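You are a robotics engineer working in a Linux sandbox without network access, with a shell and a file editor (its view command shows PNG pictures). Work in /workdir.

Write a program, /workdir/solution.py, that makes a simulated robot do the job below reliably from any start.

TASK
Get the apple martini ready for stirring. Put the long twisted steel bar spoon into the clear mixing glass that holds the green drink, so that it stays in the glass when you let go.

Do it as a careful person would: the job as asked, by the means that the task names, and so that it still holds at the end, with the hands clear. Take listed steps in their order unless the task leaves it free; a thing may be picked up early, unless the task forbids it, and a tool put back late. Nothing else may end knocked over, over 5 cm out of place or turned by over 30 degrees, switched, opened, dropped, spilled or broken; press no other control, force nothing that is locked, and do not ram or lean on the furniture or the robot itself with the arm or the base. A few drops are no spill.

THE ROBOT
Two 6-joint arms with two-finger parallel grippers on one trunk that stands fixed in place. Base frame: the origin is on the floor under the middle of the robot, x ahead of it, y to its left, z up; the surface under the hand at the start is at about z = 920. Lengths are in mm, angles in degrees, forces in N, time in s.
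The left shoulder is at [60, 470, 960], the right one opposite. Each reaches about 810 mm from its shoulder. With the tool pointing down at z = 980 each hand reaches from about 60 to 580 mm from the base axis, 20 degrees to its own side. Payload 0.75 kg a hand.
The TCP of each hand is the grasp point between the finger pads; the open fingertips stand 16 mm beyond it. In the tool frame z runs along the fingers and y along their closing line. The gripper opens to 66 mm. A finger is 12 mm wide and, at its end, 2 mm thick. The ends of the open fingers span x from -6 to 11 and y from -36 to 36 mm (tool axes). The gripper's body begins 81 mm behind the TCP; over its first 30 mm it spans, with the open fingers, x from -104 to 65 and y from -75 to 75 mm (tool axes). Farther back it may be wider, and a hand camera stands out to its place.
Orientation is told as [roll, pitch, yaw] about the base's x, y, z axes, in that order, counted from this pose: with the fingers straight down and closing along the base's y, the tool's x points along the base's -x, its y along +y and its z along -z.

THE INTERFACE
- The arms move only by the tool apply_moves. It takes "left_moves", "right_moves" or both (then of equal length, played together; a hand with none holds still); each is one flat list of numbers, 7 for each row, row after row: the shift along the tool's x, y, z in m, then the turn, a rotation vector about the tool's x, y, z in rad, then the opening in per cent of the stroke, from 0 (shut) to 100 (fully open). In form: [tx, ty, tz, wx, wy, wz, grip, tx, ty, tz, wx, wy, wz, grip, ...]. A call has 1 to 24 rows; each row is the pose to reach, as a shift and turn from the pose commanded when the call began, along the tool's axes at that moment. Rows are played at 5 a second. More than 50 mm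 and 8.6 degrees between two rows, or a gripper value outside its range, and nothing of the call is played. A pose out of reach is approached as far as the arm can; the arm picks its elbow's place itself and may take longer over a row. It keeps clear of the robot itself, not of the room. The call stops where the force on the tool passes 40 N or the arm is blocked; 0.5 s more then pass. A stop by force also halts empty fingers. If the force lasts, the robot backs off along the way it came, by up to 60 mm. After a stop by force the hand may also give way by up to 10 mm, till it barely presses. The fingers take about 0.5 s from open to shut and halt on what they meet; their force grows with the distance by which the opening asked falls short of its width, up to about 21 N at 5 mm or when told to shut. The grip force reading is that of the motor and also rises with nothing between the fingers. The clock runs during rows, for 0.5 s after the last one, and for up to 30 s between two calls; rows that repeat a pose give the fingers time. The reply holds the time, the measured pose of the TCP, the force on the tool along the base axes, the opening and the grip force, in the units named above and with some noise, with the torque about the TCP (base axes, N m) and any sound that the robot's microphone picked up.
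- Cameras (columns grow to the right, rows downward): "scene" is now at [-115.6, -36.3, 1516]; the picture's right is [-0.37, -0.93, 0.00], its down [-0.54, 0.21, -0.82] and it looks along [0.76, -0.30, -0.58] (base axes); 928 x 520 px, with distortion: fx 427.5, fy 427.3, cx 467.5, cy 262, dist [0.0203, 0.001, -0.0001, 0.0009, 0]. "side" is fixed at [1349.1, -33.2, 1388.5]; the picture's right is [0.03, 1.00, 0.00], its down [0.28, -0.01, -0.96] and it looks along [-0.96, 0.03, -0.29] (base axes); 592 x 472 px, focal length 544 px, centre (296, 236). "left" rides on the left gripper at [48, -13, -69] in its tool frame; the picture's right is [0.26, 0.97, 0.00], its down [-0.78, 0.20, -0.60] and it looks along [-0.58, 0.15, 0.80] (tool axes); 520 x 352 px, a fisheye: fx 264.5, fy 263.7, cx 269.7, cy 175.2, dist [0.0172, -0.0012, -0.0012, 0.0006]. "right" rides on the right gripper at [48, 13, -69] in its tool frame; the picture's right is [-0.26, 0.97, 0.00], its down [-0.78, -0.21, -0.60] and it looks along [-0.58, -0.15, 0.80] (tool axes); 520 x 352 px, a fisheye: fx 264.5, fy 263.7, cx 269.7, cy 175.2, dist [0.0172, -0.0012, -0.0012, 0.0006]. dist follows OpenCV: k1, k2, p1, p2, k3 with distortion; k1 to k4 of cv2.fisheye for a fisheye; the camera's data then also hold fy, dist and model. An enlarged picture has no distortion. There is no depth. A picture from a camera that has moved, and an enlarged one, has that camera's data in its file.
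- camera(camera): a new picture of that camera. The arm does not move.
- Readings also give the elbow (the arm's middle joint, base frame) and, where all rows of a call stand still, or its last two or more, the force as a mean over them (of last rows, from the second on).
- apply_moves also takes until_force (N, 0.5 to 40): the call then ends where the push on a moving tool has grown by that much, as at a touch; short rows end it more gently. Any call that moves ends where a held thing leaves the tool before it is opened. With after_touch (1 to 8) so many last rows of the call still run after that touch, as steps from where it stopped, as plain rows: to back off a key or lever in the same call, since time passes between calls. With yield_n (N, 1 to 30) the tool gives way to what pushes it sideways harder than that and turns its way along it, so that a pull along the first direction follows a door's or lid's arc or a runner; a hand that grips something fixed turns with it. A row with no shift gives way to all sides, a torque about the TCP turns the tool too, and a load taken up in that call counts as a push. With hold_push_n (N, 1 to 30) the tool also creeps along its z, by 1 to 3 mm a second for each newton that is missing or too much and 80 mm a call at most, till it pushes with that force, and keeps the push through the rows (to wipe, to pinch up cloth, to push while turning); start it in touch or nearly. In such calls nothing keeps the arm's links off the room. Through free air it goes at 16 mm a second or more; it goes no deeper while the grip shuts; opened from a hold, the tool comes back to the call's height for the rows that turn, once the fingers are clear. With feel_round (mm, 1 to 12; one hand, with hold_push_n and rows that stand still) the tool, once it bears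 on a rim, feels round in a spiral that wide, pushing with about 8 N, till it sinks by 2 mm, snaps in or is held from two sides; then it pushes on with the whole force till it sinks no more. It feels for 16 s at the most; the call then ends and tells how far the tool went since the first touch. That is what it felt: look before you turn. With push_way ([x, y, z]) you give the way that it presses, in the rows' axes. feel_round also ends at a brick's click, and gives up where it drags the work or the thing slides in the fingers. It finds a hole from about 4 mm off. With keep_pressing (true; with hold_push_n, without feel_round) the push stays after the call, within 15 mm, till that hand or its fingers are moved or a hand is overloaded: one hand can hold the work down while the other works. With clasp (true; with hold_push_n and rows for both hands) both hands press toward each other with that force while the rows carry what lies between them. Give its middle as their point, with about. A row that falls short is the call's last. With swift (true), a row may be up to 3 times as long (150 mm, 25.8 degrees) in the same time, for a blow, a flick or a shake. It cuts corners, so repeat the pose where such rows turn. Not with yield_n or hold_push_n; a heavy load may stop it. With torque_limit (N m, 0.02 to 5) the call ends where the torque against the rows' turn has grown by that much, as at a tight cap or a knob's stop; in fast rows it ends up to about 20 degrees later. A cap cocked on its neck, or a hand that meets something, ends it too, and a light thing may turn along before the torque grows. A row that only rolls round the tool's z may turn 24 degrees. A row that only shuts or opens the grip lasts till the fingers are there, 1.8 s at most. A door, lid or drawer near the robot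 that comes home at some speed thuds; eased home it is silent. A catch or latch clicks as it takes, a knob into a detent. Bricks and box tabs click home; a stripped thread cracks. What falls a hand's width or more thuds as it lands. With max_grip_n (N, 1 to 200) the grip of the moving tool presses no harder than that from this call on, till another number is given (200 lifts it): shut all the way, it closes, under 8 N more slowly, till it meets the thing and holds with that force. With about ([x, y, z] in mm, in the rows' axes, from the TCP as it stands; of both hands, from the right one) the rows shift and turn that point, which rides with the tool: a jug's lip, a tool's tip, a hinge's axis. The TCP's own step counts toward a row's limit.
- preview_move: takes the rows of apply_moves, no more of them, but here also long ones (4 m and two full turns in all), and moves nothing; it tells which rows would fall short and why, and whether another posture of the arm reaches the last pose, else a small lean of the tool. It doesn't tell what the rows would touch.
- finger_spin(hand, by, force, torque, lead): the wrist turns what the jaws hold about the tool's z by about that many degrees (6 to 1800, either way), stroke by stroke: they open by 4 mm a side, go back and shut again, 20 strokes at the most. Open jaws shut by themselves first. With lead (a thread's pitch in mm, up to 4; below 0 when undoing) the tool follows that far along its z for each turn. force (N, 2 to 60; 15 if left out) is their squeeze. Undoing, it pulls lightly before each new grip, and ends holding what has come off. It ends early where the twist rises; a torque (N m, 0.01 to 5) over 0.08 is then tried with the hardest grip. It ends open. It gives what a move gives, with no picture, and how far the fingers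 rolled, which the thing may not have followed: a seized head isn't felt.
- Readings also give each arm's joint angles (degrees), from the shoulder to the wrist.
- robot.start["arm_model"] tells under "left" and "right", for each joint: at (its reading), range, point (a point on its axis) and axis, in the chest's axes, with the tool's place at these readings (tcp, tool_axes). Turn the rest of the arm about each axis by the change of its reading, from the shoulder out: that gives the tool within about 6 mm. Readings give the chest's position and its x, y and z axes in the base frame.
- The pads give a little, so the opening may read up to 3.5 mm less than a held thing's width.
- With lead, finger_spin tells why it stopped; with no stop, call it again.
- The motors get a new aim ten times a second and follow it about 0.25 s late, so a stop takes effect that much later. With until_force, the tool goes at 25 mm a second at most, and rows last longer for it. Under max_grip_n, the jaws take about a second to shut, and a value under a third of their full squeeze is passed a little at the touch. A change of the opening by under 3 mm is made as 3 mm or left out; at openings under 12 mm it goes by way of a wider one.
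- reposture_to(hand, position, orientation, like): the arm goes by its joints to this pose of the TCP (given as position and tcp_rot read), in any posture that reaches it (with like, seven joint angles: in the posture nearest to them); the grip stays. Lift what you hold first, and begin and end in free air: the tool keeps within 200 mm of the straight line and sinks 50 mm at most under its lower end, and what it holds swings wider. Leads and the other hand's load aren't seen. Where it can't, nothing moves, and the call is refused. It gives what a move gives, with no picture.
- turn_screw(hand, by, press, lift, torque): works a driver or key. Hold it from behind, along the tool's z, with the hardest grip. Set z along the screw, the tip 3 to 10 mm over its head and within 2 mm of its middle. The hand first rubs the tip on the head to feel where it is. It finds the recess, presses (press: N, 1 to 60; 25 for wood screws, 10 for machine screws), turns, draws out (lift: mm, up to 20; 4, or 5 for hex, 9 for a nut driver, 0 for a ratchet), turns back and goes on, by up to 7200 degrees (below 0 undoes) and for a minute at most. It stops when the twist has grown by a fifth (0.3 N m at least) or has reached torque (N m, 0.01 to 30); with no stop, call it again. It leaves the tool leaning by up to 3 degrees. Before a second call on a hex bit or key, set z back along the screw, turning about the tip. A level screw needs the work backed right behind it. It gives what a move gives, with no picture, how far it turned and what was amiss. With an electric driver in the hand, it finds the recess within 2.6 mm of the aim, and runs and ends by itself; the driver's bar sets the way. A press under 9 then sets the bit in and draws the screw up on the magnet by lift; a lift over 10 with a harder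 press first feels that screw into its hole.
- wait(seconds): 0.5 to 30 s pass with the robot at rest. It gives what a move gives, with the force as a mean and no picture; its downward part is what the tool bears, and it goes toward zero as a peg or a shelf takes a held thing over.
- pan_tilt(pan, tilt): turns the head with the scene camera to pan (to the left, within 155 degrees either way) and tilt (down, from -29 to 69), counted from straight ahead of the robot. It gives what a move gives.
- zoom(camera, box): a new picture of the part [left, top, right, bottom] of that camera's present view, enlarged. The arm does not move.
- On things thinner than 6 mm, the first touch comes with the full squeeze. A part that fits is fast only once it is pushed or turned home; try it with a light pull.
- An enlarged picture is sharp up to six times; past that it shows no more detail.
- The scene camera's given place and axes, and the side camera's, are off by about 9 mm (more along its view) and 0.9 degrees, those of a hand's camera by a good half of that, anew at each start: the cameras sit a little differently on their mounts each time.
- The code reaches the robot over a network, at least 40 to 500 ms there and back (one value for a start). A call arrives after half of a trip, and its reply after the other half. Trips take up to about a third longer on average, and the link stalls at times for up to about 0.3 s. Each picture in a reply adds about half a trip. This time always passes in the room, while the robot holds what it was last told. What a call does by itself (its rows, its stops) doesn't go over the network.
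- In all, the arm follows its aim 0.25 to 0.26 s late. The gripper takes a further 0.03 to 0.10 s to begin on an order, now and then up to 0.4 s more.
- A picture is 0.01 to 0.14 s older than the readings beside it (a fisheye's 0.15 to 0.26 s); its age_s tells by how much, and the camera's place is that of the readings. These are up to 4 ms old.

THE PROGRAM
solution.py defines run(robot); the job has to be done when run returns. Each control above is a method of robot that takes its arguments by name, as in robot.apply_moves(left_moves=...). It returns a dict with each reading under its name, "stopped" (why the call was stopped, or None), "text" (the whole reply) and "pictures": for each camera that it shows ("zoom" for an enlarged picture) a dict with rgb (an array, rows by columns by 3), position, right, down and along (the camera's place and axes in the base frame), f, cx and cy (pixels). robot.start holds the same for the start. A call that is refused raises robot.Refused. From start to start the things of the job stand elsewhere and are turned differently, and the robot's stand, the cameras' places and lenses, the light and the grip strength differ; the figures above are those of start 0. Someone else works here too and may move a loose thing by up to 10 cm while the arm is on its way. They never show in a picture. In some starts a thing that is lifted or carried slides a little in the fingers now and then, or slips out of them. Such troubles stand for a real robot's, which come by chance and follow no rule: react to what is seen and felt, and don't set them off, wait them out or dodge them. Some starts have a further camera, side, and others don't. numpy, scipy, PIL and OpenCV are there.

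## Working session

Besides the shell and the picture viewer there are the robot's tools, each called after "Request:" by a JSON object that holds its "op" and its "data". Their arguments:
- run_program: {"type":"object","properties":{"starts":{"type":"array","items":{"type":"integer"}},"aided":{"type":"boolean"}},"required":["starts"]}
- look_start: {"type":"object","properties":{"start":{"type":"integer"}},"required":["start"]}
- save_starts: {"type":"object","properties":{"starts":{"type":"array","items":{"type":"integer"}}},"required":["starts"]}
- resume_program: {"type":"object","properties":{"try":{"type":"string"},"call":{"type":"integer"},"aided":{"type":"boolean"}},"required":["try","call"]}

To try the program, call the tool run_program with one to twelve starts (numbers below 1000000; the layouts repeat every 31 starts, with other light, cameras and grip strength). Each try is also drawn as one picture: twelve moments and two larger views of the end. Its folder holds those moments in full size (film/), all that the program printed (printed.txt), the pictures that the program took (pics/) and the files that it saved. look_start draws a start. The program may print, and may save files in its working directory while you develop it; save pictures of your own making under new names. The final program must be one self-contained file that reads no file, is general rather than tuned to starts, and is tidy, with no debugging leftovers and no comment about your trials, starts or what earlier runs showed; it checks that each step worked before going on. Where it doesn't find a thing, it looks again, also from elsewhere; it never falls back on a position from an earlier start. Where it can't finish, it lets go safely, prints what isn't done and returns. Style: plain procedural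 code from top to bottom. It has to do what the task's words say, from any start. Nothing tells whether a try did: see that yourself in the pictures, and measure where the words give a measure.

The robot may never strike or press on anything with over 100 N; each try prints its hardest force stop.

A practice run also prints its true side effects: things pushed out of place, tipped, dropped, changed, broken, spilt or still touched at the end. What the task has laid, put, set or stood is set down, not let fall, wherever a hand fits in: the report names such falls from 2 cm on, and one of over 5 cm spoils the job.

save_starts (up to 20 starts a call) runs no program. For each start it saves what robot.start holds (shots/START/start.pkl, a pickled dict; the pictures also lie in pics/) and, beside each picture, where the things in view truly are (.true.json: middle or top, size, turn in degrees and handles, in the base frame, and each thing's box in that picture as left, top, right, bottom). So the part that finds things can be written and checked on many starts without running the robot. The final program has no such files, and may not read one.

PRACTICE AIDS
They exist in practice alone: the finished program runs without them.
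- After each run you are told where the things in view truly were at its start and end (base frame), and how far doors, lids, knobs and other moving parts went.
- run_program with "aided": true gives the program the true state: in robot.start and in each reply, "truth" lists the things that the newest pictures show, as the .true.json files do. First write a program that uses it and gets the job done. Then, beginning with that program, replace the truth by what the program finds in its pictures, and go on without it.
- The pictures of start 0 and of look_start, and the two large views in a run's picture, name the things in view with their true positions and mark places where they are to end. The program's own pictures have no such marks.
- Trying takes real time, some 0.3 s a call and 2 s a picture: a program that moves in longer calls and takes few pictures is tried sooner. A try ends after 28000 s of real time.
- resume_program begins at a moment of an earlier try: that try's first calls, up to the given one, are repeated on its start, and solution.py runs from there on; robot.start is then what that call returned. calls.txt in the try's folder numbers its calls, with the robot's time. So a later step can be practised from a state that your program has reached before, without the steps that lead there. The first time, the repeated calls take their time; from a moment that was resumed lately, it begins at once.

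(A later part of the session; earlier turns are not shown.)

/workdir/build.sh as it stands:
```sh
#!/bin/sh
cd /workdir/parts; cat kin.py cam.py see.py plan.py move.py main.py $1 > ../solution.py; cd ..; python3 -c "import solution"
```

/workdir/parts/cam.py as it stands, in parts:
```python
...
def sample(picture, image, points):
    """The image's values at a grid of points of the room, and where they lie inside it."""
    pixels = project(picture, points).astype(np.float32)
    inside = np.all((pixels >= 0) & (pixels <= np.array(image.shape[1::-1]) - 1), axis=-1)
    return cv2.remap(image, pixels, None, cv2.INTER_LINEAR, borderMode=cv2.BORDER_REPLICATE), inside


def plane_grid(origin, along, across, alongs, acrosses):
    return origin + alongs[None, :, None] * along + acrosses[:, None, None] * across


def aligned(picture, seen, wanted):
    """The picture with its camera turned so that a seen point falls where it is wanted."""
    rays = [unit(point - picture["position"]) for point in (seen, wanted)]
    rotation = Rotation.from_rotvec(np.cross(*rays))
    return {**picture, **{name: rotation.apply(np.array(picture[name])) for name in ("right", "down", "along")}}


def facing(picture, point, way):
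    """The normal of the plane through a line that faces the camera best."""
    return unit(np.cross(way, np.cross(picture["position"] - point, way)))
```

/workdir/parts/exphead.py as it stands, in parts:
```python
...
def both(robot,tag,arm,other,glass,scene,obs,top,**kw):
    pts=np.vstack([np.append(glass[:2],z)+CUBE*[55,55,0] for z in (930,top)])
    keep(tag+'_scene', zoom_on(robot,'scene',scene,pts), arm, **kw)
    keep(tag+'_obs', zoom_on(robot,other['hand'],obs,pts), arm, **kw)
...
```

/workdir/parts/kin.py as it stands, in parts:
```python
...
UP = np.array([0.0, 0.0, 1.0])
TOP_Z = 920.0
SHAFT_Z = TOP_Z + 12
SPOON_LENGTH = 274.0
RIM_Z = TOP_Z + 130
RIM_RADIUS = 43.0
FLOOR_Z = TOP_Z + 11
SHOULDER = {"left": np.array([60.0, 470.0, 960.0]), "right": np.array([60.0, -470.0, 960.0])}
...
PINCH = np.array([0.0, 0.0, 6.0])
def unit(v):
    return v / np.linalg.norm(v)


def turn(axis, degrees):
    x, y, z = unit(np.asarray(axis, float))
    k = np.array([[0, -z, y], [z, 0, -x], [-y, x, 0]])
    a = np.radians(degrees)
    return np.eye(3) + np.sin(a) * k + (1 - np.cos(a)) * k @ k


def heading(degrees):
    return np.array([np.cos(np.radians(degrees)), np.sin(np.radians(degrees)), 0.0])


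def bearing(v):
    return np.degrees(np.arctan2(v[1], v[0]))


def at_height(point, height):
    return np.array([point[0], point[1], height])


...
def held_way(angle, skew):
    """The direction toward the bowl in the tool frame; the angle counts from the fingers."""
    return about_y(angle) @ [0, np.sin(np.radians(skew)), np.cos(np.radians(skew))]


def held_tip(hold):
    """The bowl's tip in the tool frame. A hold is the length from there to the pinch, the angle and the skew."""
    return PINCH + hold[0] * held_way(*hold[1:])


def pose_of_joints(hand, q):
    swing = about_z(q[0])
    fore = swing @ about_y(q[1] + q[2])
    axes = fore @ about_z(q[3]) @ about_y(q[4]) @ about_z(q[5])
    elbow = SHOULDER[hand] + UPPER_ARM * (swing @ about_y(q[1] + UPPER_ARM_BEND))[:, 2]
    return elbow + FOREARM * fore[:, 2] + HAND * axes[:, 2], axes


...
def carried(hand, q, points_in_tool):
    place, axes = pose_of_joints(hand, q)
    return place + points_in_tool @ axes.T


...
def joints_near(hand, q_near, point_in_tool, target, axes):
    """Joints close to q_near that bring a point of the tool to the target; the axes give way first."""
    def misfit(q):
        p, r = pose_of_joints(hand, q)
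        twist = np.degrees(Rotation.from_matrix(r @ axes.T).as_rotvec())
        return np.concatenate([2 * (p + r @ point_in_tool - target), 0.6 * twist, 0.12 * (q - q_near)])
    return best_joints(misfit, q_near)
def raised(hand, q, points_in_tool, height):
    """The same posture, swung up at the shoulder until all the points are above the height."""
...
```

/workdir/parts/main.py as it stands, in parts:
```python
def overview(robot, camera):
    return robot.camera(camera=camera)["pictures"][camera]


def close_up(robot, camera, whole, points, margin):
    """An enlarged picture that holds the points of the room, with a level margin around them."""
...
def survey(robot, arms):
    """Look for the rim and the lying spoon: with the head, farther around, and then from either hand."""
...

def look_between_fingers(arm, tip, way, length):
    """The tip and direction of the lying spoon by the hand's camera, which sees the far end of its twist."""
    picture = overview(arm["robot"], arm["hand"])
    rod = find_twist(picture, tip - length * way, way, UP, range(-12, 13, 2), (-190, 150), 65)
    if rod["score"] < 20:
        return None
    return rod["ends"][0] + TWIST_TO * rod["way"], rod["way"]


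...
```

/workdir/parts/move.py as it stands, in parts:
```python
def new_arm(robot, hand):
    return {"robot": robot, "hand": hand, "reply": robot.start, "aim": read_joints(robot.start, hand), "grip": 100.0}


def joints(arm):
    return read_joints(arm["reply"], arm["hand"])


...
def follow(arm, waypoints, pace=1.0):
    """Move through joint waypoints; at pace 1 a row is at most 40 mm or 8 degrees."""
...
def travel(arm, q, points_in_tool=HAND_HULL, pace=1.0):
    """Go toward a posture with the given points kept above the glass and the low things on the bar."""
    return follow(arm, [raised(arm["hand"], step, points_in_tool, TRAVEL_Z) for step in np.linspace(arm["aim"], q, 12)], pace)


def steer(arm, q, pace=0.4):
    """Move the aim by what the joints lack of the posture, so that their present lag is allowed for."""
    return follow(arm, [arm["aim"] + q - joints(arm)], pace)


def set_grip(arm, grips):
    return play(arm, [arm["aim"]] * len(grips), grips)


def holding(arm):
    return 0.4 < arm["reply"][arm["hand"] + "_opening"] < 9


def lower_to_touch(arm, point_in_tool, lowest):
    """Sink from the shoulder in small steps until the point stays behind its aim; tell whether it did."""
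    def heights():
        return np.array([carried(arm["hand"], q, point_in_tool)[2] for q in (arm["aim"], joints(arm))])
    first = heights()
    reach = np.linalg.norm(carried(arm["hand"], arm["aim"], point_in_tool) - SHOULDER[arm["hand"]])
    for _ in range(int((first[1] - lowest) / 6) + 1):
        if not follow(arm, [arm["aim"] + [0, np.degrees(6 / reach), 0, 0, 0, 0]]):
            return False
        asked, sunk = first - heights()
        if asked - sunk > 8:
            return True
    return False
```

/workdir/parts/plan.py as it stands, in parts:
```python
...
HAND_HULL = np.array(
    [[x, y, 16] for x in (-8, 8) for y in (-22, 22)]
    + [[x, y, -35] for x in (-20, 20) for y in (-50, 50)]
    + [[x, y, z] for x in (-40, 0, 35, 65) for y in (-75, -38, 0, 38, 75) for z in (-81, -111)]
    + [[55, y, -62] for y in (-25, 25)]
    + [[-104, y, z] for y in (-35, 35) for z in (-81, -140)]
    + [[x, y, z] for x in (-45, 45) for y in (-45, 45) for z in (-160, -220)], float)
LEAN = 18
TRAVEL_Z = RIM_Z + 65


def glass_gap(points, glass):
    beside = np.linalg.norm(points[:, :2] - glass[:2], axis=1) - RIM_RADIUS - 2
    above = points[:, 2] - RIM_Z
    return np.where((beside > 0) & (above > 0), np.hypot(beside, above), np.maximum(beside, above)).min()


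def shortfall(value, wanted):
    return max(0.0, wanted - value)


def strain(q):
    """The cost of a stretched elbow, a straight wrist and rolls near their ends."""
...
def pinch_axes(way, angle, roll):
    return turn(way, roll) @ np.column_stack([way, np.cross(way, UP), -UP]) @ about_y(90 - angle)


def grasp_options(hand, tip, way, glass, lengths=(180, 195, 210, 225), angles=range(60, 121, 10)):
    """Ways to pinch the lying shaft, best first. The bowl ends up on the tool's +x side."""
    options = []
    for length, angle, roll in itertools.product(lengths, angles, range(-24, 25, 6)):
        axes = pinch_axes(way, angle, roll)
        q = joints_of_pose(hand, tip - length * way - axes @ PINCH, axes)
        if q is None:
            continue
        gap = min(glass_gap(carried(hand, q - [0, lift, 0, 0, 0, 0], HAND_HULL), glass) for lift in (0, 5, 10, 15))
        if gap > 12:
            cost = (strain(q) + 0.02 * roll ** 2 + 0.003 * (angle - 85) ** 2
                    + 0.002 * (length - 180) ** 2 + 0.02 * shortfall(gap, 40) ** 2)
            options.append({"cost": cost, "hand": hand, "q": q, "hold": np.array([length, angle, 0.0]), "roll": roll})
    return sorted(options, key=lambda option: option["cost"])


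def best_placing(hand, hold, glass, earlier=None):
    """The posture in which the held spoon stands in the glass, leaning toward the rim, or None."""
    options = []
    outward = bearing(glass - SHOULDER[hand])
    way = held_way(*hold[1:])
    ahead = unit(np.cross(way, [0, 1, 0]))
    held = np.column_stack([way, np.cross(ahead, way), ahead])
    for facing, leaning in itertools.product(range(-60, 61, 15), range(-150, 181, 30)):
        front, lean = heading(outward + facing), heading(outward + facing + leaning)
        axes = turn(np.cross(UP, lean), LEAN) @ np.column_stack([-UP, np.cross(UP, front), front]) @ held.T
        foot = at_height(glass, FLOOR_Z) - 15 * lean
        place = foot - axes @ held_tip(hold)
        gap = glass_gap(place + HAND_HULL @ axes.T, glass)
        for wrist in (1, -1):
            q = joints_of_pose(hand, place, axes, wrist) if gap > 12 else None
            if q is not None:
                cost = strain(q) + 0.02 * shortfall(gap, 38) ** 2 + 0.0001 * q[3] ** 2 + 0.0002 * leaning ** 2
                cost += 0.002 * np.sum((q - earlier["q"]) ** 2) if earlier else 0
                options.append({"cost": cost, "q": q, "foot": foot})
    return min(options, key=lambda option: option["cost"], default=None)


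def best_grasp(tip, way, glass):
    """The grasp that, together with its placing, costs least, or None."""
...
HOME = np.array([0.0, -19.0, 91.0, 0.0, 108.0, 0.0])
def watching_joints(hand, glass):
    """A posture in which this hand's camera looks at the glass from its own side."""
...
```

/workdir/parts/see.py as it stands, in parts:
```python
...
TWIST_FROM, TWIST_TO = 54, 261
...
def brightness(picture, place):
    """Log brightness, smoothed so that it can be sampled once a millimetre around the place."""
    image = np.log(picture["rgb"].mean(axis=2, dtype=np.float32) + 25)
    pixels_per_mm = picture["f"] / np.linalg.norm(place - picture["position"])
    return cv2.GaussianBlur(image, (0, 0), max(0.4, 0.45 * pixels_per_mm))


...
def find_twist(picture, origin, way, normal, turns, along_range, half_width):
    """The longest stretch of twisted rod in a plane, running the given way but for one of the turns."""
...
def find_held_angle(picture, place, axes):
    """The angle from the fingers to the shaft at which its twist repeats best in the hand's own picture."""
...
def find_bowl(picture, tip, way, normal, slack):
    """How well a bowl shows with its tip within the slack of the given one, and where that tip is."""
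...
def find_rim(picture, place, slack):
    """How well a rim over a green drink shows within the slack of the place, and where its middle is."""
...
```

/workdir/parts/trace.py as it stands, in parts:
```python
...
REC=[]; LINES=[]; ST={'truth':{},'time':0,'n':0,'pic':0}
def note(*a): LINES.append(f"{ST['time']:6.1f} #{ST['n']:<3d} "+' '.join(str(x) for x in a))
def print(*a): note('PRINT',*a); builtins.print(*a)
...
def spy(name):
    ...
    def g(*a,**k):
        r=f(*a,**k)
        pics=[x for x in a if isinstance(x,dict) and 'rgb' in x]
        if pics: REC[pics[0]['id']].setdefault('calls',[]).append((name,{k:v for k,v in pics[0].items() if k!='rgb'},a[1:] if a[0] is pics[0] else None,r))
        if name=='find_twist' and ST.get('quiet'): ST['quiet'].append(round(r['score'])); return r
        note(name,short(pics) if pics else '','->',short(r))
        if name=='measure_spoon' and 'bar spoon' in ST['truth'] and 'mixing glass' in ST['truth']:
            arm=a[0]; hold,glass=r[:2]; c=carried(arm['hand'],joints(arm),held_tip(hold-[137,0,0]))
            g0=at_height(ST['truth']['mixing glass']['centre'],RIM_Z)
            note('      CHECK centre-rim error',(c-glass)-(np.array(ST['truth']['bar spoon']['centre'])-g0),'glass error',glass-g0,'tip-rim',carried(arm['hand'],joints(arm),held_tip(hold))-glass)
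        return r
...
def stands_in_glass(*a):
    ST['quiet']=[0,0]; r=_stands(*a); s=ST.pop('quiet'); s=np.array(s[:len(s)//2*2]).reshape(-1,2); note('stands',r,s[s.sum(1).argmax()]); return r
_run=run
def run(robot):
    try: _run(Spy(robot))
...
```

```bash
cd /workdir; python3 - <<'E'
s=open('parts/kin.py').read()
s=s.replace('''        return np.concatenate([2 * (p + r @ point_in_tool - target), 0.6 * twist, 0.12 * (q - q_near)])''',
'''        return np.concatenate([2 * (p + r @ point_in_tool - target), 0.6 * twist, 0.12 * (q - q_near),
                               [0.6 * shortfall(q[2], 42)]])''')
s=s.replace('''def turn(axis''','''def shortfall(value, wanted):
    return max(0.0, wanted - value)


def turn(axis''')
open('parts/kin.py','w').write(s)
s=open('parts/plan.py').read()
s=s.replace('''def shortfall(value, wanted):
    return max(0.0, wanted - value)


''','')
s=s.replace("if gap > 12 else None","if gap > 15 else None")
open('parts/plan.py','w').write(s)
s=open('parts/move.py').read()
i=s.index('def lower_to_touch')
s=s[:i]+'''def sink(arm, point_in_tool, depth):
    """Lower the aim of a point of the tool by the shoulder alone."""
    reach = np.linalg.norm(carried(arm["hand"], arm["aim"], point_in_tool) - SHOULDER[arm["hand"]])
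    return follow(arm, [arm["aim"] + [0, np.degrees(depth / reach), 0, 0, 0, 0]])


def lower_to_touch(arm, point_in_tool, lowest):
    """Sink in small steps until the point stays behind its aim. Give by how much, or 0 without a touch."""
    def heights():
        return np.array([carried(arm["hand"], q, point_in_tool)[2] for q in (arm["aim"], joints(arm))])
    first = heights()
    while heights()[1] > lowest and sink(arm, point_in_tool, 6):
        asked, sunk = first - heights()
        if asked - sunk > 8:
            return asked - sunk
    return 0


def let_go(arm, away):
    """Open the fingers slowly and draw them off the shaft."""
    set_grip(arm, [14, 20, 28, 36, 45, 55, 65, 65])
    place, axes = pose_of_joints(arm["hand"], arm["aim"])
    follow(arm, [joints_near(arm["hand"], arm["aim"], np.zeros(3), place + away, axes)], 0.4)


def go_home(arm):
    if np.abs(arm["aim"] - HOME).max() > 5:
        travel(arm, HOME)
'''
open('parts/move.py','w').write(s)

s=open('parts/main.py').read()
i=s.index('def look_between_fingers')
s=s[:i]+'''def look_between_fingers(arm, place, way):
    """The tip and direction of the spoon that lies at the place, by the hand's camera, or None.

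    That camera sees the far end of the twist. The twist's even pitch shows how the hand truly stands over it."""
    picture = overview(arm["robot"], arm["hand"])

    def best_rod(origin, way, rises, slopes, turns, half_width):
        tilts = [turn(np.cross(UP, way), slope) for slope in slopes]
        rod = max((find_twist(picture, origin + rise * UP, tilt @ way, tilt @ UP, turns, (-190, 150), half_width)
                   for rise in rises for tilt in tilts), key=lambda rod: rod["score"])
        return rod["score"], at_height(rod["ends"][0], SHAFT_Z), unit(at_height(rod["way"], 0))
    _, end, way = best_rod(place, way, [0], (-5, 0, 5), range(-12, 13, 2), 65)
    score, end, way = best_rod(end + ((place - end) @ way) * way, way, range(-15, 16, 5), range(-8, 9, 2), (-1, 1), 12)
    return (end + TWIST_TO * way, way) if score > 20 else None


def pick_up(arm, grasp, tip, way, doubt):
    """Pinch the lying shaft. Give the hold and how far the spoon lay from where it was expected, or None."""
    hand, (length, angle, _), q, expected = arm["hand"], grasp["hold"], grasp["q"], tip
    place = tip - length * way
    arm["grip"] = 100
    if not (travel(arm, q) and follow(arm, [raised(hand, q, PINCH, SHAFT_Z + 75)], 0.6)):
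        return None
    arm["grip"], offset = 50, np.zeros(3)
    for height in (40, 20, 0, None):
        seen = look_between_fingers(arm, place, way)
        if not seen:
            return None
        shift, way = seen[0] - length * seen[1] - place, seen[1]
        if grasp["hold"][0] < SHORTEST_HOLD:
            shift -= (shift @ way) * way
        if np.linalg.norm(shift) > doubt:
            return None
        slide = np.clip(length + shift @ way, grasp["hold"][0] - 5, grasp["hold"][0] + 10) - length
        place, length, offset, doubt = place + shift - slide * way, length + slide, offset + shift, 28
        q = joints_near(hand, q, PINCH, place, pinch_axes(way, angle, grasp["roll"]))
        if height and not steer(arm, raised(hand, q, PINCH, SHAFT_Z + height)):
            return None
        if height == 0:
            pressed = lower_to_touch(arm, PINCH, SHAFT_Z - 30)
            if not (pressed and sink(arm, PINCH, 0.3 * abs(grasp["roll"]) - pressed)):
                return None
    pinch, axes = carried(hand, joints(arm), PINCH), pose_of_joints(hand, joints(arm))[1]
    if abs(np.cross(way, pinch - place)[2]) > 12:
        return None
    if not set_grip(arm, [36, 24, 12, 0, 0, 0]):
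        set_grip(arm, [0, 0, 0])
    if not holding(arm):
        return None
    angle = np.degrees(np.arctan2(way @ axes[:, 0], way @ axes[:, 2]))
    return np.array([length + (place - pinch) @ way, angle, 0]), offset


def load_points(hold):
    """The hand and both ends of its spoon, with room for the spoon to turn a little."""
    ends = [held_tip(hold + change) for change in ([0, 0, 0], [0, -20, 0], [0, 20, 0], [-SPOON_LENGTH, 0, 0])]
    return np.vstack([HAND_HULL, *ends])


def hold_unchanged(arm, job):
    """Whether the spoon sits in the fingers as believed. If it has turned, the job gets its new angle."""
    if not holding(arm):
        return False
    repeat, angle = find_held_angle(overview(arm["robot"], arm["hand"]), *pose_of_joints(arm["hand"], joints(arm)))
    if repeat < 0.25 or abs(angle - job["hold"][1]) < 15:
        return True
    print("The spoon has turned in the fingers.")
    job["hold"][1] = angle
    return False


def new_view(robot, camera, rim):
    return {"camera": camera, "whole": overview(robot, camera), "rim": rim}


def view_glass(robot, view, around):
    """A close picture of the glass and of points given from its rim, or None if the rim doesn't show.

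    The view keeps where its camera saw the rim last."""
    for margin in (60, 190, 60):
        picture = close_up(robot, view["camera"], view["whole"], view["rim"] + [(TOP_Z - RIM_Z) * UP, *around], margin)
        fit, rim = find_rim(picture, view["rim"], margin)
        shift = np.linalg.norm(rim - view["rim"])
        if fit > 0.5:
            view["rim"] = rim
        if margin == 60 and fit > 0.25 and shift < (15 if fit > 0.5 else 8):
            return picture
    return None


def fit_hold(arm, hold, shaft_marks, tip_marks):
    """The hold and the hand's level offset that agree best with what is known and with what is seen.

    A mark is the place of a camera and a point on its line of sight to the shaft or to the tip."""
    place, axes = pose_of_joints(arm["hand"], joints(arm))
    known = np.append(hold, [0, 0])

    def misfit(guess):
        tip, way = place + axes @ held_tip(guess[:3]) + at_height(guess[3:], 0), axes @ held_way(*guess[1:3])
        sideways = [(point - tip) @ unit(np.cross(way, tip - eye)) for eye, point in shaft_marks]
        off_tip = [part for eye, point in tip_marks for part in np.cross(point - tip, unit(tip - eye))]
        return np.append((guess - known) / [10, 8, 4, 12, 12], np.array(sideways + off_tip) / 3)
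    best = optimize.least_squares(misfit, known, loss="soft_l1", f_scale=2).x
    return best[:3], at_height(best[3:], 0)


def measure_spoon(arm, job):
    """Correct the job's hold and glass by the pictures of the held spoon and the rim; tell whether any showed both."""
    place, axes = pose_of_joints(arm["hand"], joints(arm))
    hold, views = job["hold"], job["views"]
    pinch, way, rim_before = place + axes @ PINCH, axes @ held_way(*hold[1:]), views[0]["rim"]
    around = np.array([pinch - 40 * way, pinch + hold[0] * way]) - job["glass"]
    pictures = [view_glass(arm["robot"], view, around) for view in views]
    job["glass"] = job["glass"] + views[0]["rim"] - rim_before
    pictures = [aligned(picture, view["rim"], job["glass"]) for picture, view in zip(pictures, views) if picture]
    shaft_marks, tip_marks = [], []
    for picture in pictures:
        rod = find_twist(picture, pinch, way, facing(picture, pinch, way), np.arange(-24, 25, 1.5),
                         (hold[0] - SPOON_LENGTH - 10, hold[0] - 20), 40)
        if rod["score"] > 12:
            shaft_marks += [(picture["position"], end) for end in rod["ends"]]
    if not shaft_marks:
        return False
    fitted, offset = fit_hold(arm, hold, shaft_marks, [])
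    tip, way = place + axes @ held_tip(fitted) + offset, axes @ held_way(*fitted[1:])
    for picture in pictures:
        fit, seen = find_bowl(picture, tip, way, facing(picture, tip, way), 35)
        if fit > 0.5:
            tip_marks.append((picture["position"], seen))
    job["hold"], offset = fit_hold(arm, hold, shaft_marks, tip_marks)
    job["glass"] = job["glass"] - offset
    return True


def plan_placing(arm, job):
    job["placing"] = best_placing(arm["hand"], job["hold"], job["glass"], job["placing"])
    return job["placing"] is not None


def over_glass(arm, job, height):
    """The posture on the way into the glass at which the bowl's tip is at the height."""
    hand, tip = arm["hand"], held_tip(job["hold"])
    q = raised(hand, job["placing"]["q"], tip, height)
    share = np.clip((RIM_Z - height) / (RIM_Z - FLOOR_Z), 0.2, 1)
    target = at_height(job["glass"] + share * (job["placing"]["foot"] - job["glass"]), height)
    return joints_near(hand, q, tip, target, pose_of_joints(hand, q)[1])


def line_up(arm, other, job):
    """Bring the bowl over the glass; tell whether the cameras then show it over the middle."""
    q = over_glass(arm, job, RIM_Z + 40)
    if np.abs(q - joints(arm)).max() > 15 or carried(arm["hand"], joints(arm), held_tip(job["hold"]))[2] < RIM_Z + 20:
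        if not (travel(arm, q, load_points(job["hold"]), 0.8) and hold_unchanged(arm, job)):
            return False
    if not steer(arm, q):
        return False
    if len(job["views"]) == 1:
        travel(other, watching_joints(other["hand"], job["glass"]))
        job["views"].append(new_view(other["robot"], other["hand"], job["glass"]))
    if not (measure_spoon(arm, job) and plan_placing(arm, job)):
        return False
    miss = (carried(arm["hand"], joints(arm), held_tip(job["hold"])) - job["glass"])[:2]
    return np.linalg.norm(miss) < 14 and np.abs(over_glass(arm, job, RIM_Z + 40) - joints(arm)).max() < 15


def lower_in(arm, job):
    """Lower the bowl to the bottom of the glass. If it isn't inside on the way there, lift it again."""
    if all(steer(arm, over_glass(arm, job, height)) for height in (RIM_Z + 15, RIM_Z - 45, FLOOR_Z + 25)):
        unchanged = hold_unchanged(arm, job)
        if holding(arm) and (measure_spoon(arm, job) or unchanged):
            tip, pinch = carried(arm["hand"], joints(arm), np.array([held_tip(job["hold"]), PINCH]))
            at_rim = tip + (pinch - tip) * (RIM_Z - tip[2]) / (pinch[2] - tip[2])
            if tip[2] < RIM_Z - 60 and np.linalg.norm(at_rim - job["glass"]) < RIM_RADIUS + 3:
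                lower_to_touch(arm, held_tip(job["hold"]), FLOOR_Z - 5)
                return True
    follow(arm, [raised(arm["hand"], arm["aim"], load_points(job["hold"]), TRAVEL_Z)], 0.4)
    return False


def put_in_glass(arm, other, job):
    """Carry the held spoon into the glass and let go of it there; tell whether that came about."""
    scene = job["views"][0]
    rim_before = scene["rim"]
    view_glass(arm["robot"], scene, [np.zeros(3)])
    job["glass"] = job["glass"] + scene["rim"] - rim_before
    for _ in range(8):
        hold_unchanged(arm, job)
        if not (holding(arm) and plan_placing(arm, job)):
            return False
        if line_up(arm, other, job) and lower_in(arm, job):
            fingers = pose_of_joints(arm["hand"], arm["aim"])[1][:, 2]
            let_go(arm, 30 * UP - 90 * at_height(fingers, min(fingers[2], 0)))
            return True
    return False


def stands_in_glass(arm, job):
    """Whether the head and both hands, standing clear, see a twisted rod lean out of the glass."""
    glass = job["glass"]
    travel(arm, watching_joints(arm["hand"], glass))
    views = job["views"] + [new_view(arm["robot"], arm["hand"], glass)]
    pictures = [view_glass(arm["robot"], view, [[x, y, 115] for x in (-65, 65) for y in (-65, 65)]) for view in views]
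    pictures = [aligned(picture, view["rim"], glass) for picture, view in zip(pictures, views) if picture]
    totals = []
    for degrees in range(0, 360, 15):
        rest, way = glass + 38 * heading(degrees), unit(0.65 * heading(degrees) + UP)
        rods = [find_twist(picture, rest, way, facing(picture, rest, way), range(-6, 7, 2), (-80, 125), 10)
                for picture in pictures]
        totals.append(sum(np.clip(rod["score"] - 5, 0, 35) for rod in rods))
    return max(totals) > 25


def free_place(picture, hand, hold, way, glass):
    """A grasp posture that has the spoon on bare bar top, from where it can go into the glass, or None."""
    image = brightness(picture, glass)
    bare = np.median(sample(picture, image, plane_grid(at_height(glass, TOP_Z), heading(0), heading(90),
                                                       np.arange(-100, 100, 4), np.arange(-300, 300, 4)))[0])
    options = []
    for x, y, swing in itertools.product(range(330, 531, 50), range(-300, 301, 50), range(-60, 61, 30)):
        along = turn(UP, swing) @ way
        patch = plane_grid([x, y, TOP_Z], along, np.cross(UP, along), np.arange(-170, 171, 4), np.arange(-48, 49, 4))
        if glass_gap(patch.reshape(-1, 3), glass) > 10:
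            clutter = np.sqrt(np.mean((sample(picture, image, patch)[0] - bare) ** 2))
            tip = [x, y, SHAFT_Z] + SPOON_LENGTH / 2 * along
            for grasp in grasp_options(hand, tip, along, glass, [hold[0]], [np.clip(hold[1], 60, 120)])[:1]:
                options.append({**grasp, "cost": grasp["cost"] + 150 * clutter + 0.02 * abs(swing), "spoon": (tip, along)})
    options.sort(key=lambda option: option["cost"])
    for option in options[:8]:
        regrasp = best_grasp(*option["spoon"], glass)
        option["cost"] += regrasp["cost"] if regrasp else 100
    return min(options[:8], key=lambda option: option["cost"], default=None)


def lay_down(arm, hold, q):
    """Lay the held spoon on the bar top at the posture, and let go."""
    travel(arm, q, load_points(hold), 0.8)
    follow(arm, [raised(arm["hand"], q, PINCH, SHAFT_Z + 25)], 0.3)
    lower_to_touch(arm, PINCH, SHAFT_Z - 10)
    let_go(arm, 60 * UP)


def run(robot):
    arms = {hand: new_arm(robot, hand) for hand in SHOULDER}
    last_tip, misses = np.zeros(3), 0
    for _ in range(14):
        for arm in arms.values():
            go_home(arm)
        rim, spoon = survey(robot, arms)
        if rim is None or not spoon:
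            print("Not done: the", "mixing glass" if rim is None else "bar spoon", "was not found.")
            return
        robot.pan_tilt(pan=0, tilt=42)
        scene = new_view(robot, "scene", rim)
        tip, way = spoon
        misses, last_tip = misses + 1 if np.linalg.norm(tip - last_tip) < 10 else 0, tip
        direct = best_grasp(tip, way, rim) if misses % 4 < 3 else None
        anyhow = [option for hand in arms for option in grasp_options(hand, tip, way, rim, range(100, 221, 20))]
        grasp = direct or min(anyhow, key=lambda option: option["cost"], default=None)
        if not grasp:
            print("Not done: the bar spoon lies out of reach.")
            return
        arm, other = arms[grasp["hand"]], arms["left" if grasp["hand"] == "right" else "right"]
        picked = pick_up(arm, grasp, tip, way, 70 if misses else 42)
        if not picked:
            print("The spoon was not caught; looking for it again.")
            set_grip(arm, [50, 50])
            continue
        job = {"hold": picked[0], "glass": rim + picked[1], "placing": None, "views": [scene]}
        follow(arm, [raised(arm["hand"], arm["aim"], load_points(job["hold"]), TRAVEL_Z)], 0.5)
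        if direct and put_in_glass(arm, other, job) and stands_in_glass(arm, job):
            print("The bar spoon stands in the mixing glass.")
            return
        hold_unchanged(arm, job)
        if holding(arm):
            print("Laying the spoon down to take it better.")
            go_home(other)
            lay_down(arm, job["hold"], (free_place(scene["whole"], arm["hand"], job["hold"], way, job["glass"]) or grasp)["q"])
        else:
            print("The spoon is neither in the hand nor seen in the glass; looking for it again.")
    print("Not done: the bar spoon is not in the mixing glass.")
'''
open('parts/main.py','w').write(s)
s=open('parts/plan.py').read()
s=s.replace("LEAN = 18\n","LEAN = 18\nSHORTEST_HOLD = 180\n").replace("lengths=(180, 195, 210, 225)","lengths=range(SHORTEST_HOLD, 226, 15)")
open('parts/plan.py','w').write(s)

s=open('parts/trace.py').read()
s=s.replace("arm=a[0]; hold,glass=r[:2];","arm=a[0]; hold,glass=a[1]['hold'],a[1]['glass'];").replace("'glass error',glass-g0,","'glass error',glass-g0,'hold',hold,")
s=s.replace("s=np.array(s[:len(s)//2*2]).reshape(-1,2)","s=np.array(s[2:] or [0]*24).reshape(24,-1)")
s=s.replace("_run=run\n",'''_look=look_between_fingers
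def look_between_fingers(*a):
    ST['quiet']=[0]; r=_look(*a); s=ST.pop('quiet'); sp=ST['truth'].get('bar spoon'); e=''
    if r and sp:
        w=heading(sp['yaw']); d=r[0]-190*r[1]-(np.array(sp['centre'])-53*w); e=f"err along {d@w:.0f} side {np.cross(w,d)[2]:.0f} yaw {(bearing(r[1])-sp['yaw']+180)%360-180:.0f}"
    note('   LOOK pic',len(REC)-1,'score',max(s),e); return r
_run=run
''')
open('parts/trace.py','w').write(s)
E
./build.sh trace.py
```

```text
(no output)
```

Request:
{"op": "run_program", "data": {"starts": [0,2,4,8,17,18,22,12], "aided": true}}

```text
start 0: the program ran to its end; ended at 167 s after 135 calls; force stops 0; side effects: none; picture: runs/010_start0/film.png
truly, at the start (base frame, mm): bar spoon middle [522.0, 65.0, 932.0], turned -171.0 degrees; mixing glass middle [485.0, -98.0, 985.0], turned 115.0 degrees; ice tongs middle [608.0, -415.0, 931.0], turned -87.0 degrees; measuring jug middle [670.0, 423.0, 974.0], turned -78.0 degrees
truly, at the end (base frame, mm): bar spoon middle [519.0, -92.0, 1047.0], turned 179.0 degrees; mixing glass middle [485.0, -98.0, 985.0], turned 115.0 degrees; measuring teaspoon middle [599.0, 235.0, 923.0], turned -81.0 degrees; ice tongs middle [608.0, -415.0, 931.0], turned -87.0 degrees; measuring tablespoon middle [682.0, 226.0, 925.0], turned -86.0 degrees; measuring jug middle [676.0, 429.0, 974.0], turned -75.0 degrees
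The spoon has turned in the fingers.
The spoon has turned in the fingers.
The spoon has turned in the fingers.
The spoon has turned in the fingers.
The spoon has turned in the fingers.
The spoon has turned in the fingers.
The spoon has turned in the fingers.
The spoon has turned in the fingers.
The spoon has turned in the fingers.
Laying the spoon down to take it better.
The bar spoon stands in the mixing glass.
calls 135 time 164.8

start 2: the program ran to its end; ended at 57 s after 52 calls; force stops 0; side effects: none; picture: runs/010_start2/film.png
truly, at the start (base frame, mm): bar spoon middle [405.0, -95.0, 932.0], turned -175.0 degrees; mixing glass middle [456.0, 59.0, 985.0], turned -176.0 degrees; ice tongs middle [608.0, -415.0, 931.0], turned -87.0 degrees; measuring jug middle [670.0, 423.0, 974.0], turned -78.0 degrees
truly, at the end (base frame, mm): bar spoon middle [471.0, 89.0, 1047.0], turned -114.0 degrees; mixing glass middle [456.0, 59.0, 985.0], turned -176.0 degrees; measuring jug middle [670.0, 423.0, 974.0], turned -78.0 degrees; measuring teaspoon middle [599.0, 235.0, 923.0], turned -81.0 degrees; ice tongs middle [608.0, -415.0, 931.0], turned -87.0 degrees
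The bar spoon stands in the mixing glass.
calls 52 time 55.5

start 4: the program ran to its end; ended at 62 s after 56 calls; force stops 0; side effects: none; picture: runs/010_start4/film.png
truly, at the start (base frame, mm): bar spoon middle [357.0, 69.0, 932.0], turned 174.0 degrees; mixing glass middle [430.0, -85.0, 985.0], turned 38.0 degrees; ice tongs middle [558.0, -365.0, 931.0], turned -87.0 degrees; measuring jug middle [620.0, 473.0, 974.0], turned -78.0 degrees; measuring teaspoon middle [549.0, 285.0, 923.0], turned -81.0 degrees
truly, at the end (base frame, mm): bar spoon middle [434.0, -119.0, 1047.0], turned 98.0 degrees; mixing glass middle [430.0, -85.0, 985.0], turned 38.0 degrees; measuring teaspoon middle [549.0, 285.0, 923.0], turned -81.0 degrees; ice tongs middle [558.0, -365.0, 931.0], turned -87.0 degrees; measuring tablespoon middle [632.0, 276.0, 925.0], turned -86.0 degrees
The bar spoon stands in the mixing glass.
calls 56 time 60.0

start 8: the program ran to its end; ended at 136 s after 115 calls; force stops 0; side effects: none; picture: runs/010_start8/film.png
truly, at the start (base frame, mm): bar spoon middle [414.0, -44.0, 932.0], turned -111.0 degrees; mixing glass middle [571.0, 35.0, 985.0], turned 36.0 degrees; ice tongs middle [658.0, -415.0, 931.0], turned -87.0 degrees
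truly, at the end (base frame, mm): bar spoon middle [539.0, 14.0, 1048.0], turned 34.0 degrees; mixing glass middle [571.0, 35.0, 985.0], turned 36.0 degrees; measuring jug middle [720.0, 423.0, 974.0], turned -78.0 degrees; ice tongs middle [658.0, -415.0, 931.0], turned -87.0 degrees; measuring teaspoon middle [649.0, 235.0, 923.0], turned -81.0 degrees; measuring tablespoon middle [732.0, 226.0, 925.0], turned -86.0 degrees
The spoon was not caught; looking for it again.
The spoon was not caught; looking for it again.
A move stopped early: stopped in row 10 (left hand): the held thing left the tool; the commanded pose is now the measured one
The spoon is neither in the hand nor seen in the glass; looking for it again.
The bar spoon stands in the mixing glass.
calls 115 time 135.0

start 17: the program ran to its end; ended at 70 s after 59 calls; force stops 0; side effects: none; picture: runs/010_start17/film.png
truly, at the start (base frame, mm): bar spoon middle [536.0, -199.0, 932.0], turned -171.0 degrees; mixing glass middle [500.0, 2.0, 985.0], turned -22.0 degrees; ice tongs middle [608.0, -465.0, 931.0], turned -87.0 degrees; measuring jug middle [670.0, 373.0, 974.0], turned -78.0 degrees
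truly, at the end (base frame, mm): bar spoon middle [466.0, -18.0, 1046.0], turned 24.0 degrees; mixing glass middle [500.0, 2.0, 985.0], turned -22.0 degrees; measuring jug middle [670.0, 373.0, 974.0], turned -78.0 degrees; measuring teaspoon middle [599.0, 185.0, 923.0], turned -81.0 degrees; ice tongs middle [608.0, -465.0, 931.0], turned -87.0 degrees
The bar spoon stands in the mixing glass.
calls 59 time 68.8

start 18: the program ran to its end; ended at 200 s after 130 calls; force stops 1, the hardest at 40 N; side effects: none; picture: runs/010_start18/film.png
truly, at the start (base frame, mm): bar spoon middle [517.0, -115.0, 932.0], turned 166.0 degrees; mixing glass middle [465.0, 54.0, 985.0], turned -30.0 degrees; ice tongs middle [608.0, -365.0, 931.0], turned -87.0 degrees; measuring jug middle [670.0, 473.0, 974.0], turned -78.0 degrees; measuring teaspoon middle [599.0, 285.0, 923.0], turned -81.0 degrees
truly, at the end (base frame, mm): bar spoon middle [428.0, 40.0, 1046.0], turned 28.0 degrees; mixing glass middle [465.0, 54.0, 985.0], turned -30.0 degrees; ice tongs middle [608.0, -365.0, 931.0], turned -87.0 degrees; measuring teaspoon middle [599.0, 285.0, 923.0], turned -81.0 degrees
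The spoon was not caught; looking for it again.
A move stopped early: stopped in row 11 (right hand): the held thing left the tool; the commanded pose is now the measured one
The spoon is neither in the hand nor seen in the glass; looking for it again.
A move stopped early: stopped in row 5 (right hand): the force on the tool passed its limit at 40 N (the readings are from after the stop); the commanded pose is now the measured one
A move stopped early: stopped in row 7 (right hand): the held thing left the tool; the commanded pose is now the measured one
The spoon is neither in the hand nor seen in the glass; looking for it again.
The bar spoon stands in the mixing glass.
calls 130 time 195.8

start 22: the program ran to its end; ended at 153 s after 134 calls; force stops 0; side effects: none; picture: runs/010_start22/film.png
truly, at the start (base frame, mm): bar spoon middle [452.0, 165.0, 932.0], turned -79.0 degrees; mixing glass middle [538.0, -58.0, 985.0], turned 82.0 degrees; ice tongs middle [608.0, -415.0, 931.0], turned -87.0 degrees; measuring jug middle [670.0, 423.0, 974.0], turned -78.0 degrees
truly, at the end (base frame, mm): bar spoon middle [545.0, -20.0, 1048.0], turned -109.0 degrees; mixing glass middle [538.0, -58.0, 985.0], turned 82.0 degrees; measuring teaspoon middle [599.0, 235.0, 923.0], turned -81.0 degrees; ice tongs middle [608.0, -415.0, 931.0], turned -87.0 degrees; measuring jug middle [670.0, 423.0, 974.0], turned -78.0 degrees; measuring tablespoon middle [682.0, 226.0, 925.0], turned -86.0 degrees
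Laying the spoon down to take it better.
The spoon has turned in the fingers.
The bar spoon stands in the mixing glass.
calls 134 time 151.8

start 12: the program ran to its end; ended at 74 s after 51 calls; force stops 0; side effects: none; picture: runs/010_start12/film.png
truly, at the start (base frame, mm): bar spoon middle [488.0, 154.0, 932.0], turned -176.0 degrees; mixing glass middle [418.0, 38.0, 985.0], turned -69.0 degrees; ice tongs middle [608.0, -365.0, 931.0], turned -87.0 degrees; measuring jug middle [670.0, 473.0, 974.0], turned -78.0 degrees; measuring teaspoon middle [599.0, 285.0, 923.0], turned -81.0 degrees
truly, at the end (base frame, mm): bar spoon middle [439.0, 12.0, 1047.0], turned 127.0 degrees; mixing glass middle [418.0, 38.0, 985.0], turned -69.0 degrees; measuring teaspoon middle [599.0, 285.0, 923.0], turned -81.0 degrees
The bar spoon stands in the mixing glass.
calls 51 time 71.2
```

```bash
cd /workdir; cat > lg.sh <<'E'
#!/bin/sh
grep -E "${2:-PRINT|LOOK|CHECK|held_angle|best_grasp|pick_up|stands|free_place|survey}" runs/$1/log.txt | sed 's/centre-rim error/err/; s/glass error/gl/; s/  */ /g' | cut -c1-${3:-170}
E
chmod +x lg.sh; ./lg.sh 010_start0 | grep -v "has turned" | head -60; echo; ./lg.sh 010_start22 "PRINT|CHECK|held_angle|measure_sp|find_twist" | head -36
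```

```text
 1.4 #5 survey -> ([ 513. -89. 1050.], ([411.6 52.6 932. ], <-169.9|-0>))
 6.2 #7 best_grasp -> {cost=15.52 hand=left q=[-33. 51.3 35.5 -10.7 69.5 -43.6] hold=[180. 100. 0.] roll=24}
 13.1 #10 LOOK pic 5 score 32 err along -8 side 7 yaw -4
 15.2 #12 LOOK pic 6 score 32 err along -9 side 5 yaw -3
 17.3 #14 LOOK pic 7 score 37 err along -8 side 3 yaw -3
 22.1 #19 LOOK pic 8 score 38 err along 1 side 3 yaw -3
 24.9 #20 pick_up -> ([199.6 103.3 0. ], [-24.6 -14.5 0. ])
 29.5 #23 find_held_angle (pic10) -> (0.54, 85)
 34.6 #25 find_held_angle (pic11) -> (0.66, 79)
 39.9 #30 CHECK err [ 0.5 -2.6 6.5] gl [-2.9 17. 0. ] hold [210. 105.2 -1.4] tip-rim [-41.5 32.7 35.5]
 39.9 #31 find_held_angle (pic15) -> (0.49, 79)
 44.1 #33 find_held_angle (pic16) -> (0.39, 79)
 45.5 #36 CHECK err [-0. -7. 1.4] gl [-10.6 16. 0. ] hold [212.7 103.9 -0.6] tip-rim [-62.2 62.6 46.8]
 45.5 #37 find_held_angle (pic19) -> (0.45, 79)
 48.0 #40 CHECK err [ 2. -7.1 1.3] gl [-11.9 16. 0. ] hold [212.7 104.1 -0.9] tip-rim [-67. 63.2 50.7]
 48.0 #41 find_held_angle (pic22) -> (0.52, 79)
 50.4 #44 CHECK err [ 1.8 -7.4 1.1] gl [-13.2 15.7 0. ] hold [212.7 104. -1.1] tip-rim [-69.6 59.6 52.1]
 50.4 #45 find_held_angle (pic25) -> (0.44, 79)
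 52.7 #48 CHECK err [ 1.8 -6.6 0.8] gl [-13.5 16.4 0. ] hold [213.5 104.2 -0.8] tip-rim [-70. 60.6 50.6]
 52.7 #49 find_held_angle (pic28) -> (0.45, 79)
 55.1 #52 CHECK err [ 2.2 -6.7 1.6] gl [-12.7 16.5 0. ] hold [212.6 104.2 -0.9] tip-rim [-70.4 61.5 51.3]
 55.1 #53 find_held_angle (pic31) -> (0.47, 79)
 57.4 #56 CHECK err [ 1.5 -7.7 0.7] gl [-13.7 16.4 0. ] hold [213.5 104.1 -1.2] tip-rim [-74.7 60.5 51.2]
 57.4 #57 find_held_angle (pic34) -> (0.47, 79)
 60.0 #60 CHECK err [ 2.9 -7. 0.8] gl [-12.6 16.1 0. ] hold [210.8 103.9 -1.2] tip-rim [-69.6 63. 56.3]
 60.0 #61 find_held_angle (pic37) -> (0.54, 79)
 60.0 #61 PRINT Laying the spoon down to take it better.
 65.2 #62 best_grasp -> {cost=0.07 hand=left q=[-19.4 32.7 65.9 -8.6 86.5 -58.6] hold=[180. 80. 0.] roll=0}
 65.2 #62 best_grasp -> {cost=0.07 hand=left q=[-18.1 24.5 79.6 -10.3 76.4 -85.7] hold=[180. 80. 0.] roll=0}
 65.2 #62 best_grasp -> {cost=0.07 hand=left q=[-13.9 29.6 71.3 -8.1 85.1 -52.9] hold=[180. 80. 0.] roll=0}
 65.2 #62 best_grasp -> {cost=0.07 hand=left q=[-20.2 15.8 93.2 -10.6 71.3 -86.9] hold=[180. 80. 0.] roll=0}
 65.2 #62 best_grasp -> {cost=0.07 hand=left q=[-13.6 13.2 97. -10.5 71.2 -80.2] hold=[180. 80. 0.] roll=0}
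 65.2 #62 best_grasp -> {cost=0.07 hand=left q=[-12.1 22. 83.6 -10.2 76. -79.6] hold=[180. 80. 0.] roll=0}
 65.2 #62 best_grasp -> {cost=0.07 hand=left q=[-16.4 34.7 62.4 -10. 83.5 -85.3] hold=[180. 80. 0.] roll=0}
 65.2 #62 best_grasp -> {cost=0.07 hand=left q=[-26.1 36.2 59.8 4. 93.1 23.7] hold=[180. 80. 0.] roll=0}
 65.2 #62 free_place (pic4) -> {cost=6.56 hand=left q=[-16.2 37.1 58.4 -9.1 90.6 -55.9] hold=[210.8 79. 0. ] roll=0 spoon=([375.2 161.8 932. ], <-139.9|0>)}
 95.6 #79 survey -> ([ 513. -89. 1050.], ([414.7 176.6 932. ], <-136.9|-0>))
 100.4 #81 best_grasp -> {cost=0.07 hand=left q=[-15.9 38.5 55.8 -8.6 90.9 -58.7] hold=[180. 80. 0.] roll=0}
 105.8 #84 LOOK pic 43 score 58 err along 5 side 6 yaw -4
 108.2 #86 LOOK pic 44 score 68 err along 2 side 3 yaw -4
 110.3 #88 LOOK pic 45 score 57 err along -1 side 1 yaw -4
 116.8 #95 LOOK pic 46 score 42 err along 5 side -2 yaw -3
 119.7 #96 pick_up -> ([189.4 79.7 0. ], [-28.1 -12.1 0. ])
 124.4 #99 find_held_angle (pic48) -> (0.91, 73)
 129.4 #101 find_held_angle (pic49) -> (0.68, 70)
 134.7 #106 CHECK err [ 2.4 -1.1 0.6] gl [-6.8 6.2 0. ] hold [200.7 84.4 0.4] tip-rim [-9.9 -5.2 28.5]
 134.7 #107 find_held_angle (pic53) -> (0.75, 70)
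 138.2 #109 find_held_angle (pic54) -> (0.76, 73)
 139.7 #112 CHECK err [ 3.2 -3.8 -1.7] gl [-6.8 7.6 0. ] hold [202.3 84.4 0.3] tip-rim [-4.6 -2.7 38.1]
 145.7 #116 find_held_angle (pic57) -> (0.65, 73)
 145.7 #118 CHECK err [ 2.2 -2.3 -0.6] gl [-5.9 8.1 0. ] hold [200.7 84.4 0.7] tip-rim [ -6.8 -2.1 -88.5]
 164.8 #135 stands True [71 53]
 164.8 #135 PRINT The bar spoon stands in the mixing glass.

 1.1 #3 find_twist (pic1) -> {score=128.66 ends=[[456.6 76.8 932. ] [422.8 278. 932. ]] way=<99.5|0>}
 1.1 #4 find_twist (pic2) -> {score=135.90 ends=[[456.1 77.7 932. ] [422.4 279. 932. ]] way=<99.5|0>}
 28.1 #25 find_held_angle (pic10) -> (0.93, 70)
 36.9 #28 find_held_angle (pic11) -> (0.74, 67)
 41.6 #33 find_twist (pic13) -> {score=2.75 ends=[[ 499.7 -56.5 1244.2] [ 502.7 -59.4 1229.8]] way=<-44.0|-74>}
 41.6 #33 find_twist (pic14) -> {score=10.80 ends=[[ 446. -70.6 1328.7] [ 478.2 -69.5 1274.5]] way=<2.1|-59>}
 41.6 #33 measure_spoon -> False
 41.6 #33 CHECK err [-2.7 17.5 -2. ] gl [-0.4 0.7 0. ] hold [182.6 79.9 0. ] tip-rim [-1.1 0.8 48.2]
 41.6 #34 find_held_angle (pic15) -> (0.68, 67)
 43.4 #37 find_twist (pic16) -> {score=2.11 ends=[[ 504. -54.7 1239.6] [ 506.4 -57.5 1227.1]] way=<-49.0|-74>}
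 43.4 #37 find_twist (pic17) -> {score=8.20 ends=[[ 452. -70.1 1321.5] [ 482.7 -69.5 1272.3]] way=<1.1|-58>}
 43.4 #37 measure_spoon -> False
 43.4 #37 CHECK err [-2.2 17. -3.8] gl [-0.4 0.7 0. ] hold [182.6 79.9 0. ] tip-rim [ 1.5 1.7 40.9]
 43.4 #38 find_held_angle (pic18) -> (0.76, 67)
 45.0 #41 find_twist (pic19) -> {score=1.18 ends=[[ 495.1 -74.5 1264.5] [ 498. -69. 1256.6]] way=<61.9|-52>}
 45.0 #41 find_twist (pic20) -> {score=9.68 ends=[[ 460.1 -71.3 1308.8] [ 485. -69.4 1265.4]] way=<4.3|-60>}
 45.0 #41 measure_spoon -> False
 45.0 #41 CHECK err [-2. 16. -5.5] gl [-0.4 0.7 0. ] hold [182.6 79.9 0. ] tip-rim [ 2.8 5.6 34.3]
 45.0 #42 find_held_angle (pic21) -> (0.73, 67)
 46.5 #45 find_twist (pic22) -> {score=1.51 ends=[[ 502.8 -69.3 1231.7] [ 505.5 -68.1 1221. ]] way=<24.6|-74>}
 46.5 #45 find_twist (pic23) -> {score=9.22 ends=[[ 458.1 -72.5 1309.4] [ 483.8 -71.2 1266.5]] way=<3.0|-59>}
 46.5 #45 measure_spoon -> False
 46.5 #45 CHECK err [-1.6 17. -4.5] gl [-0.4 0.7 0. ] hold [182.6 79.9 0. ] tip-rim [ 2.1 2.5 36.3]
 46.5 #46 find_held_angle (pic24) -> (0.74, 67)
 48.1 #49 find_twist (pic25) -> {score=1.71 ends=[[ 502.9 -70.8 1225.6] [ 505.4 -69.1 1216. ]] way=<32.9|-73>}
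 48.1 #49 find_twist (pic26) -> {score=9.87 ends=[[ 457.7 -73.9 1304.2] [ 483.3 -72.3 1261.3]] way=<3.5|-59>}
 48.1 #49 measure_spoon -> False
 48.1 #49 CHECK err [-1.7 16.9 -3.7] gl [-0.4 0.7 0. ] hold [182.6 79.9 0. ] tip-rim [ 1.3 2.1 31.1]
 48.1 #50 find_held_angle (pic27) -> (0.75, 70)
 49.6 #53 find_twist (pic28) -> {score=1.66 ends=[[ 503.8 -60.5 1227.6] [ 505.7 -63.6 1216.1]] way=<-58.1|-72>}
 49.6 #53 find_twist (pic29) -> {score=10.49 ends=[[ 456.8 -75.7 1303.7] [ 482.3 -74.2 1260.7]] way=<3.3|-59>}
 49.6 #53 measure_spoon -> False
 49.6 #53 CHECK err [-1.6 17. -5.4] gl [-0.4 0.7 0. ] hold [182.6 79.9 0. ] tip-rim [ 0.6 -0.4 29.4]
 49.6 #54 find_held_angle (pic30) -> (0.73, 67)
 51.2 #57 find_twist (pic31) -> {score=2.14 ends=[[ 503.6 -59.8 1228.6] [ 505.8 -62.6 1216.1]] way=<-51.9|-74>}
 51.2 #57 find_twist (pic32) -> {score=10.99 ends=[[ 455.3 -75.8 1307. ] [ 481.9 -74.1 1262.3]] way=<3.7|-59>}
```

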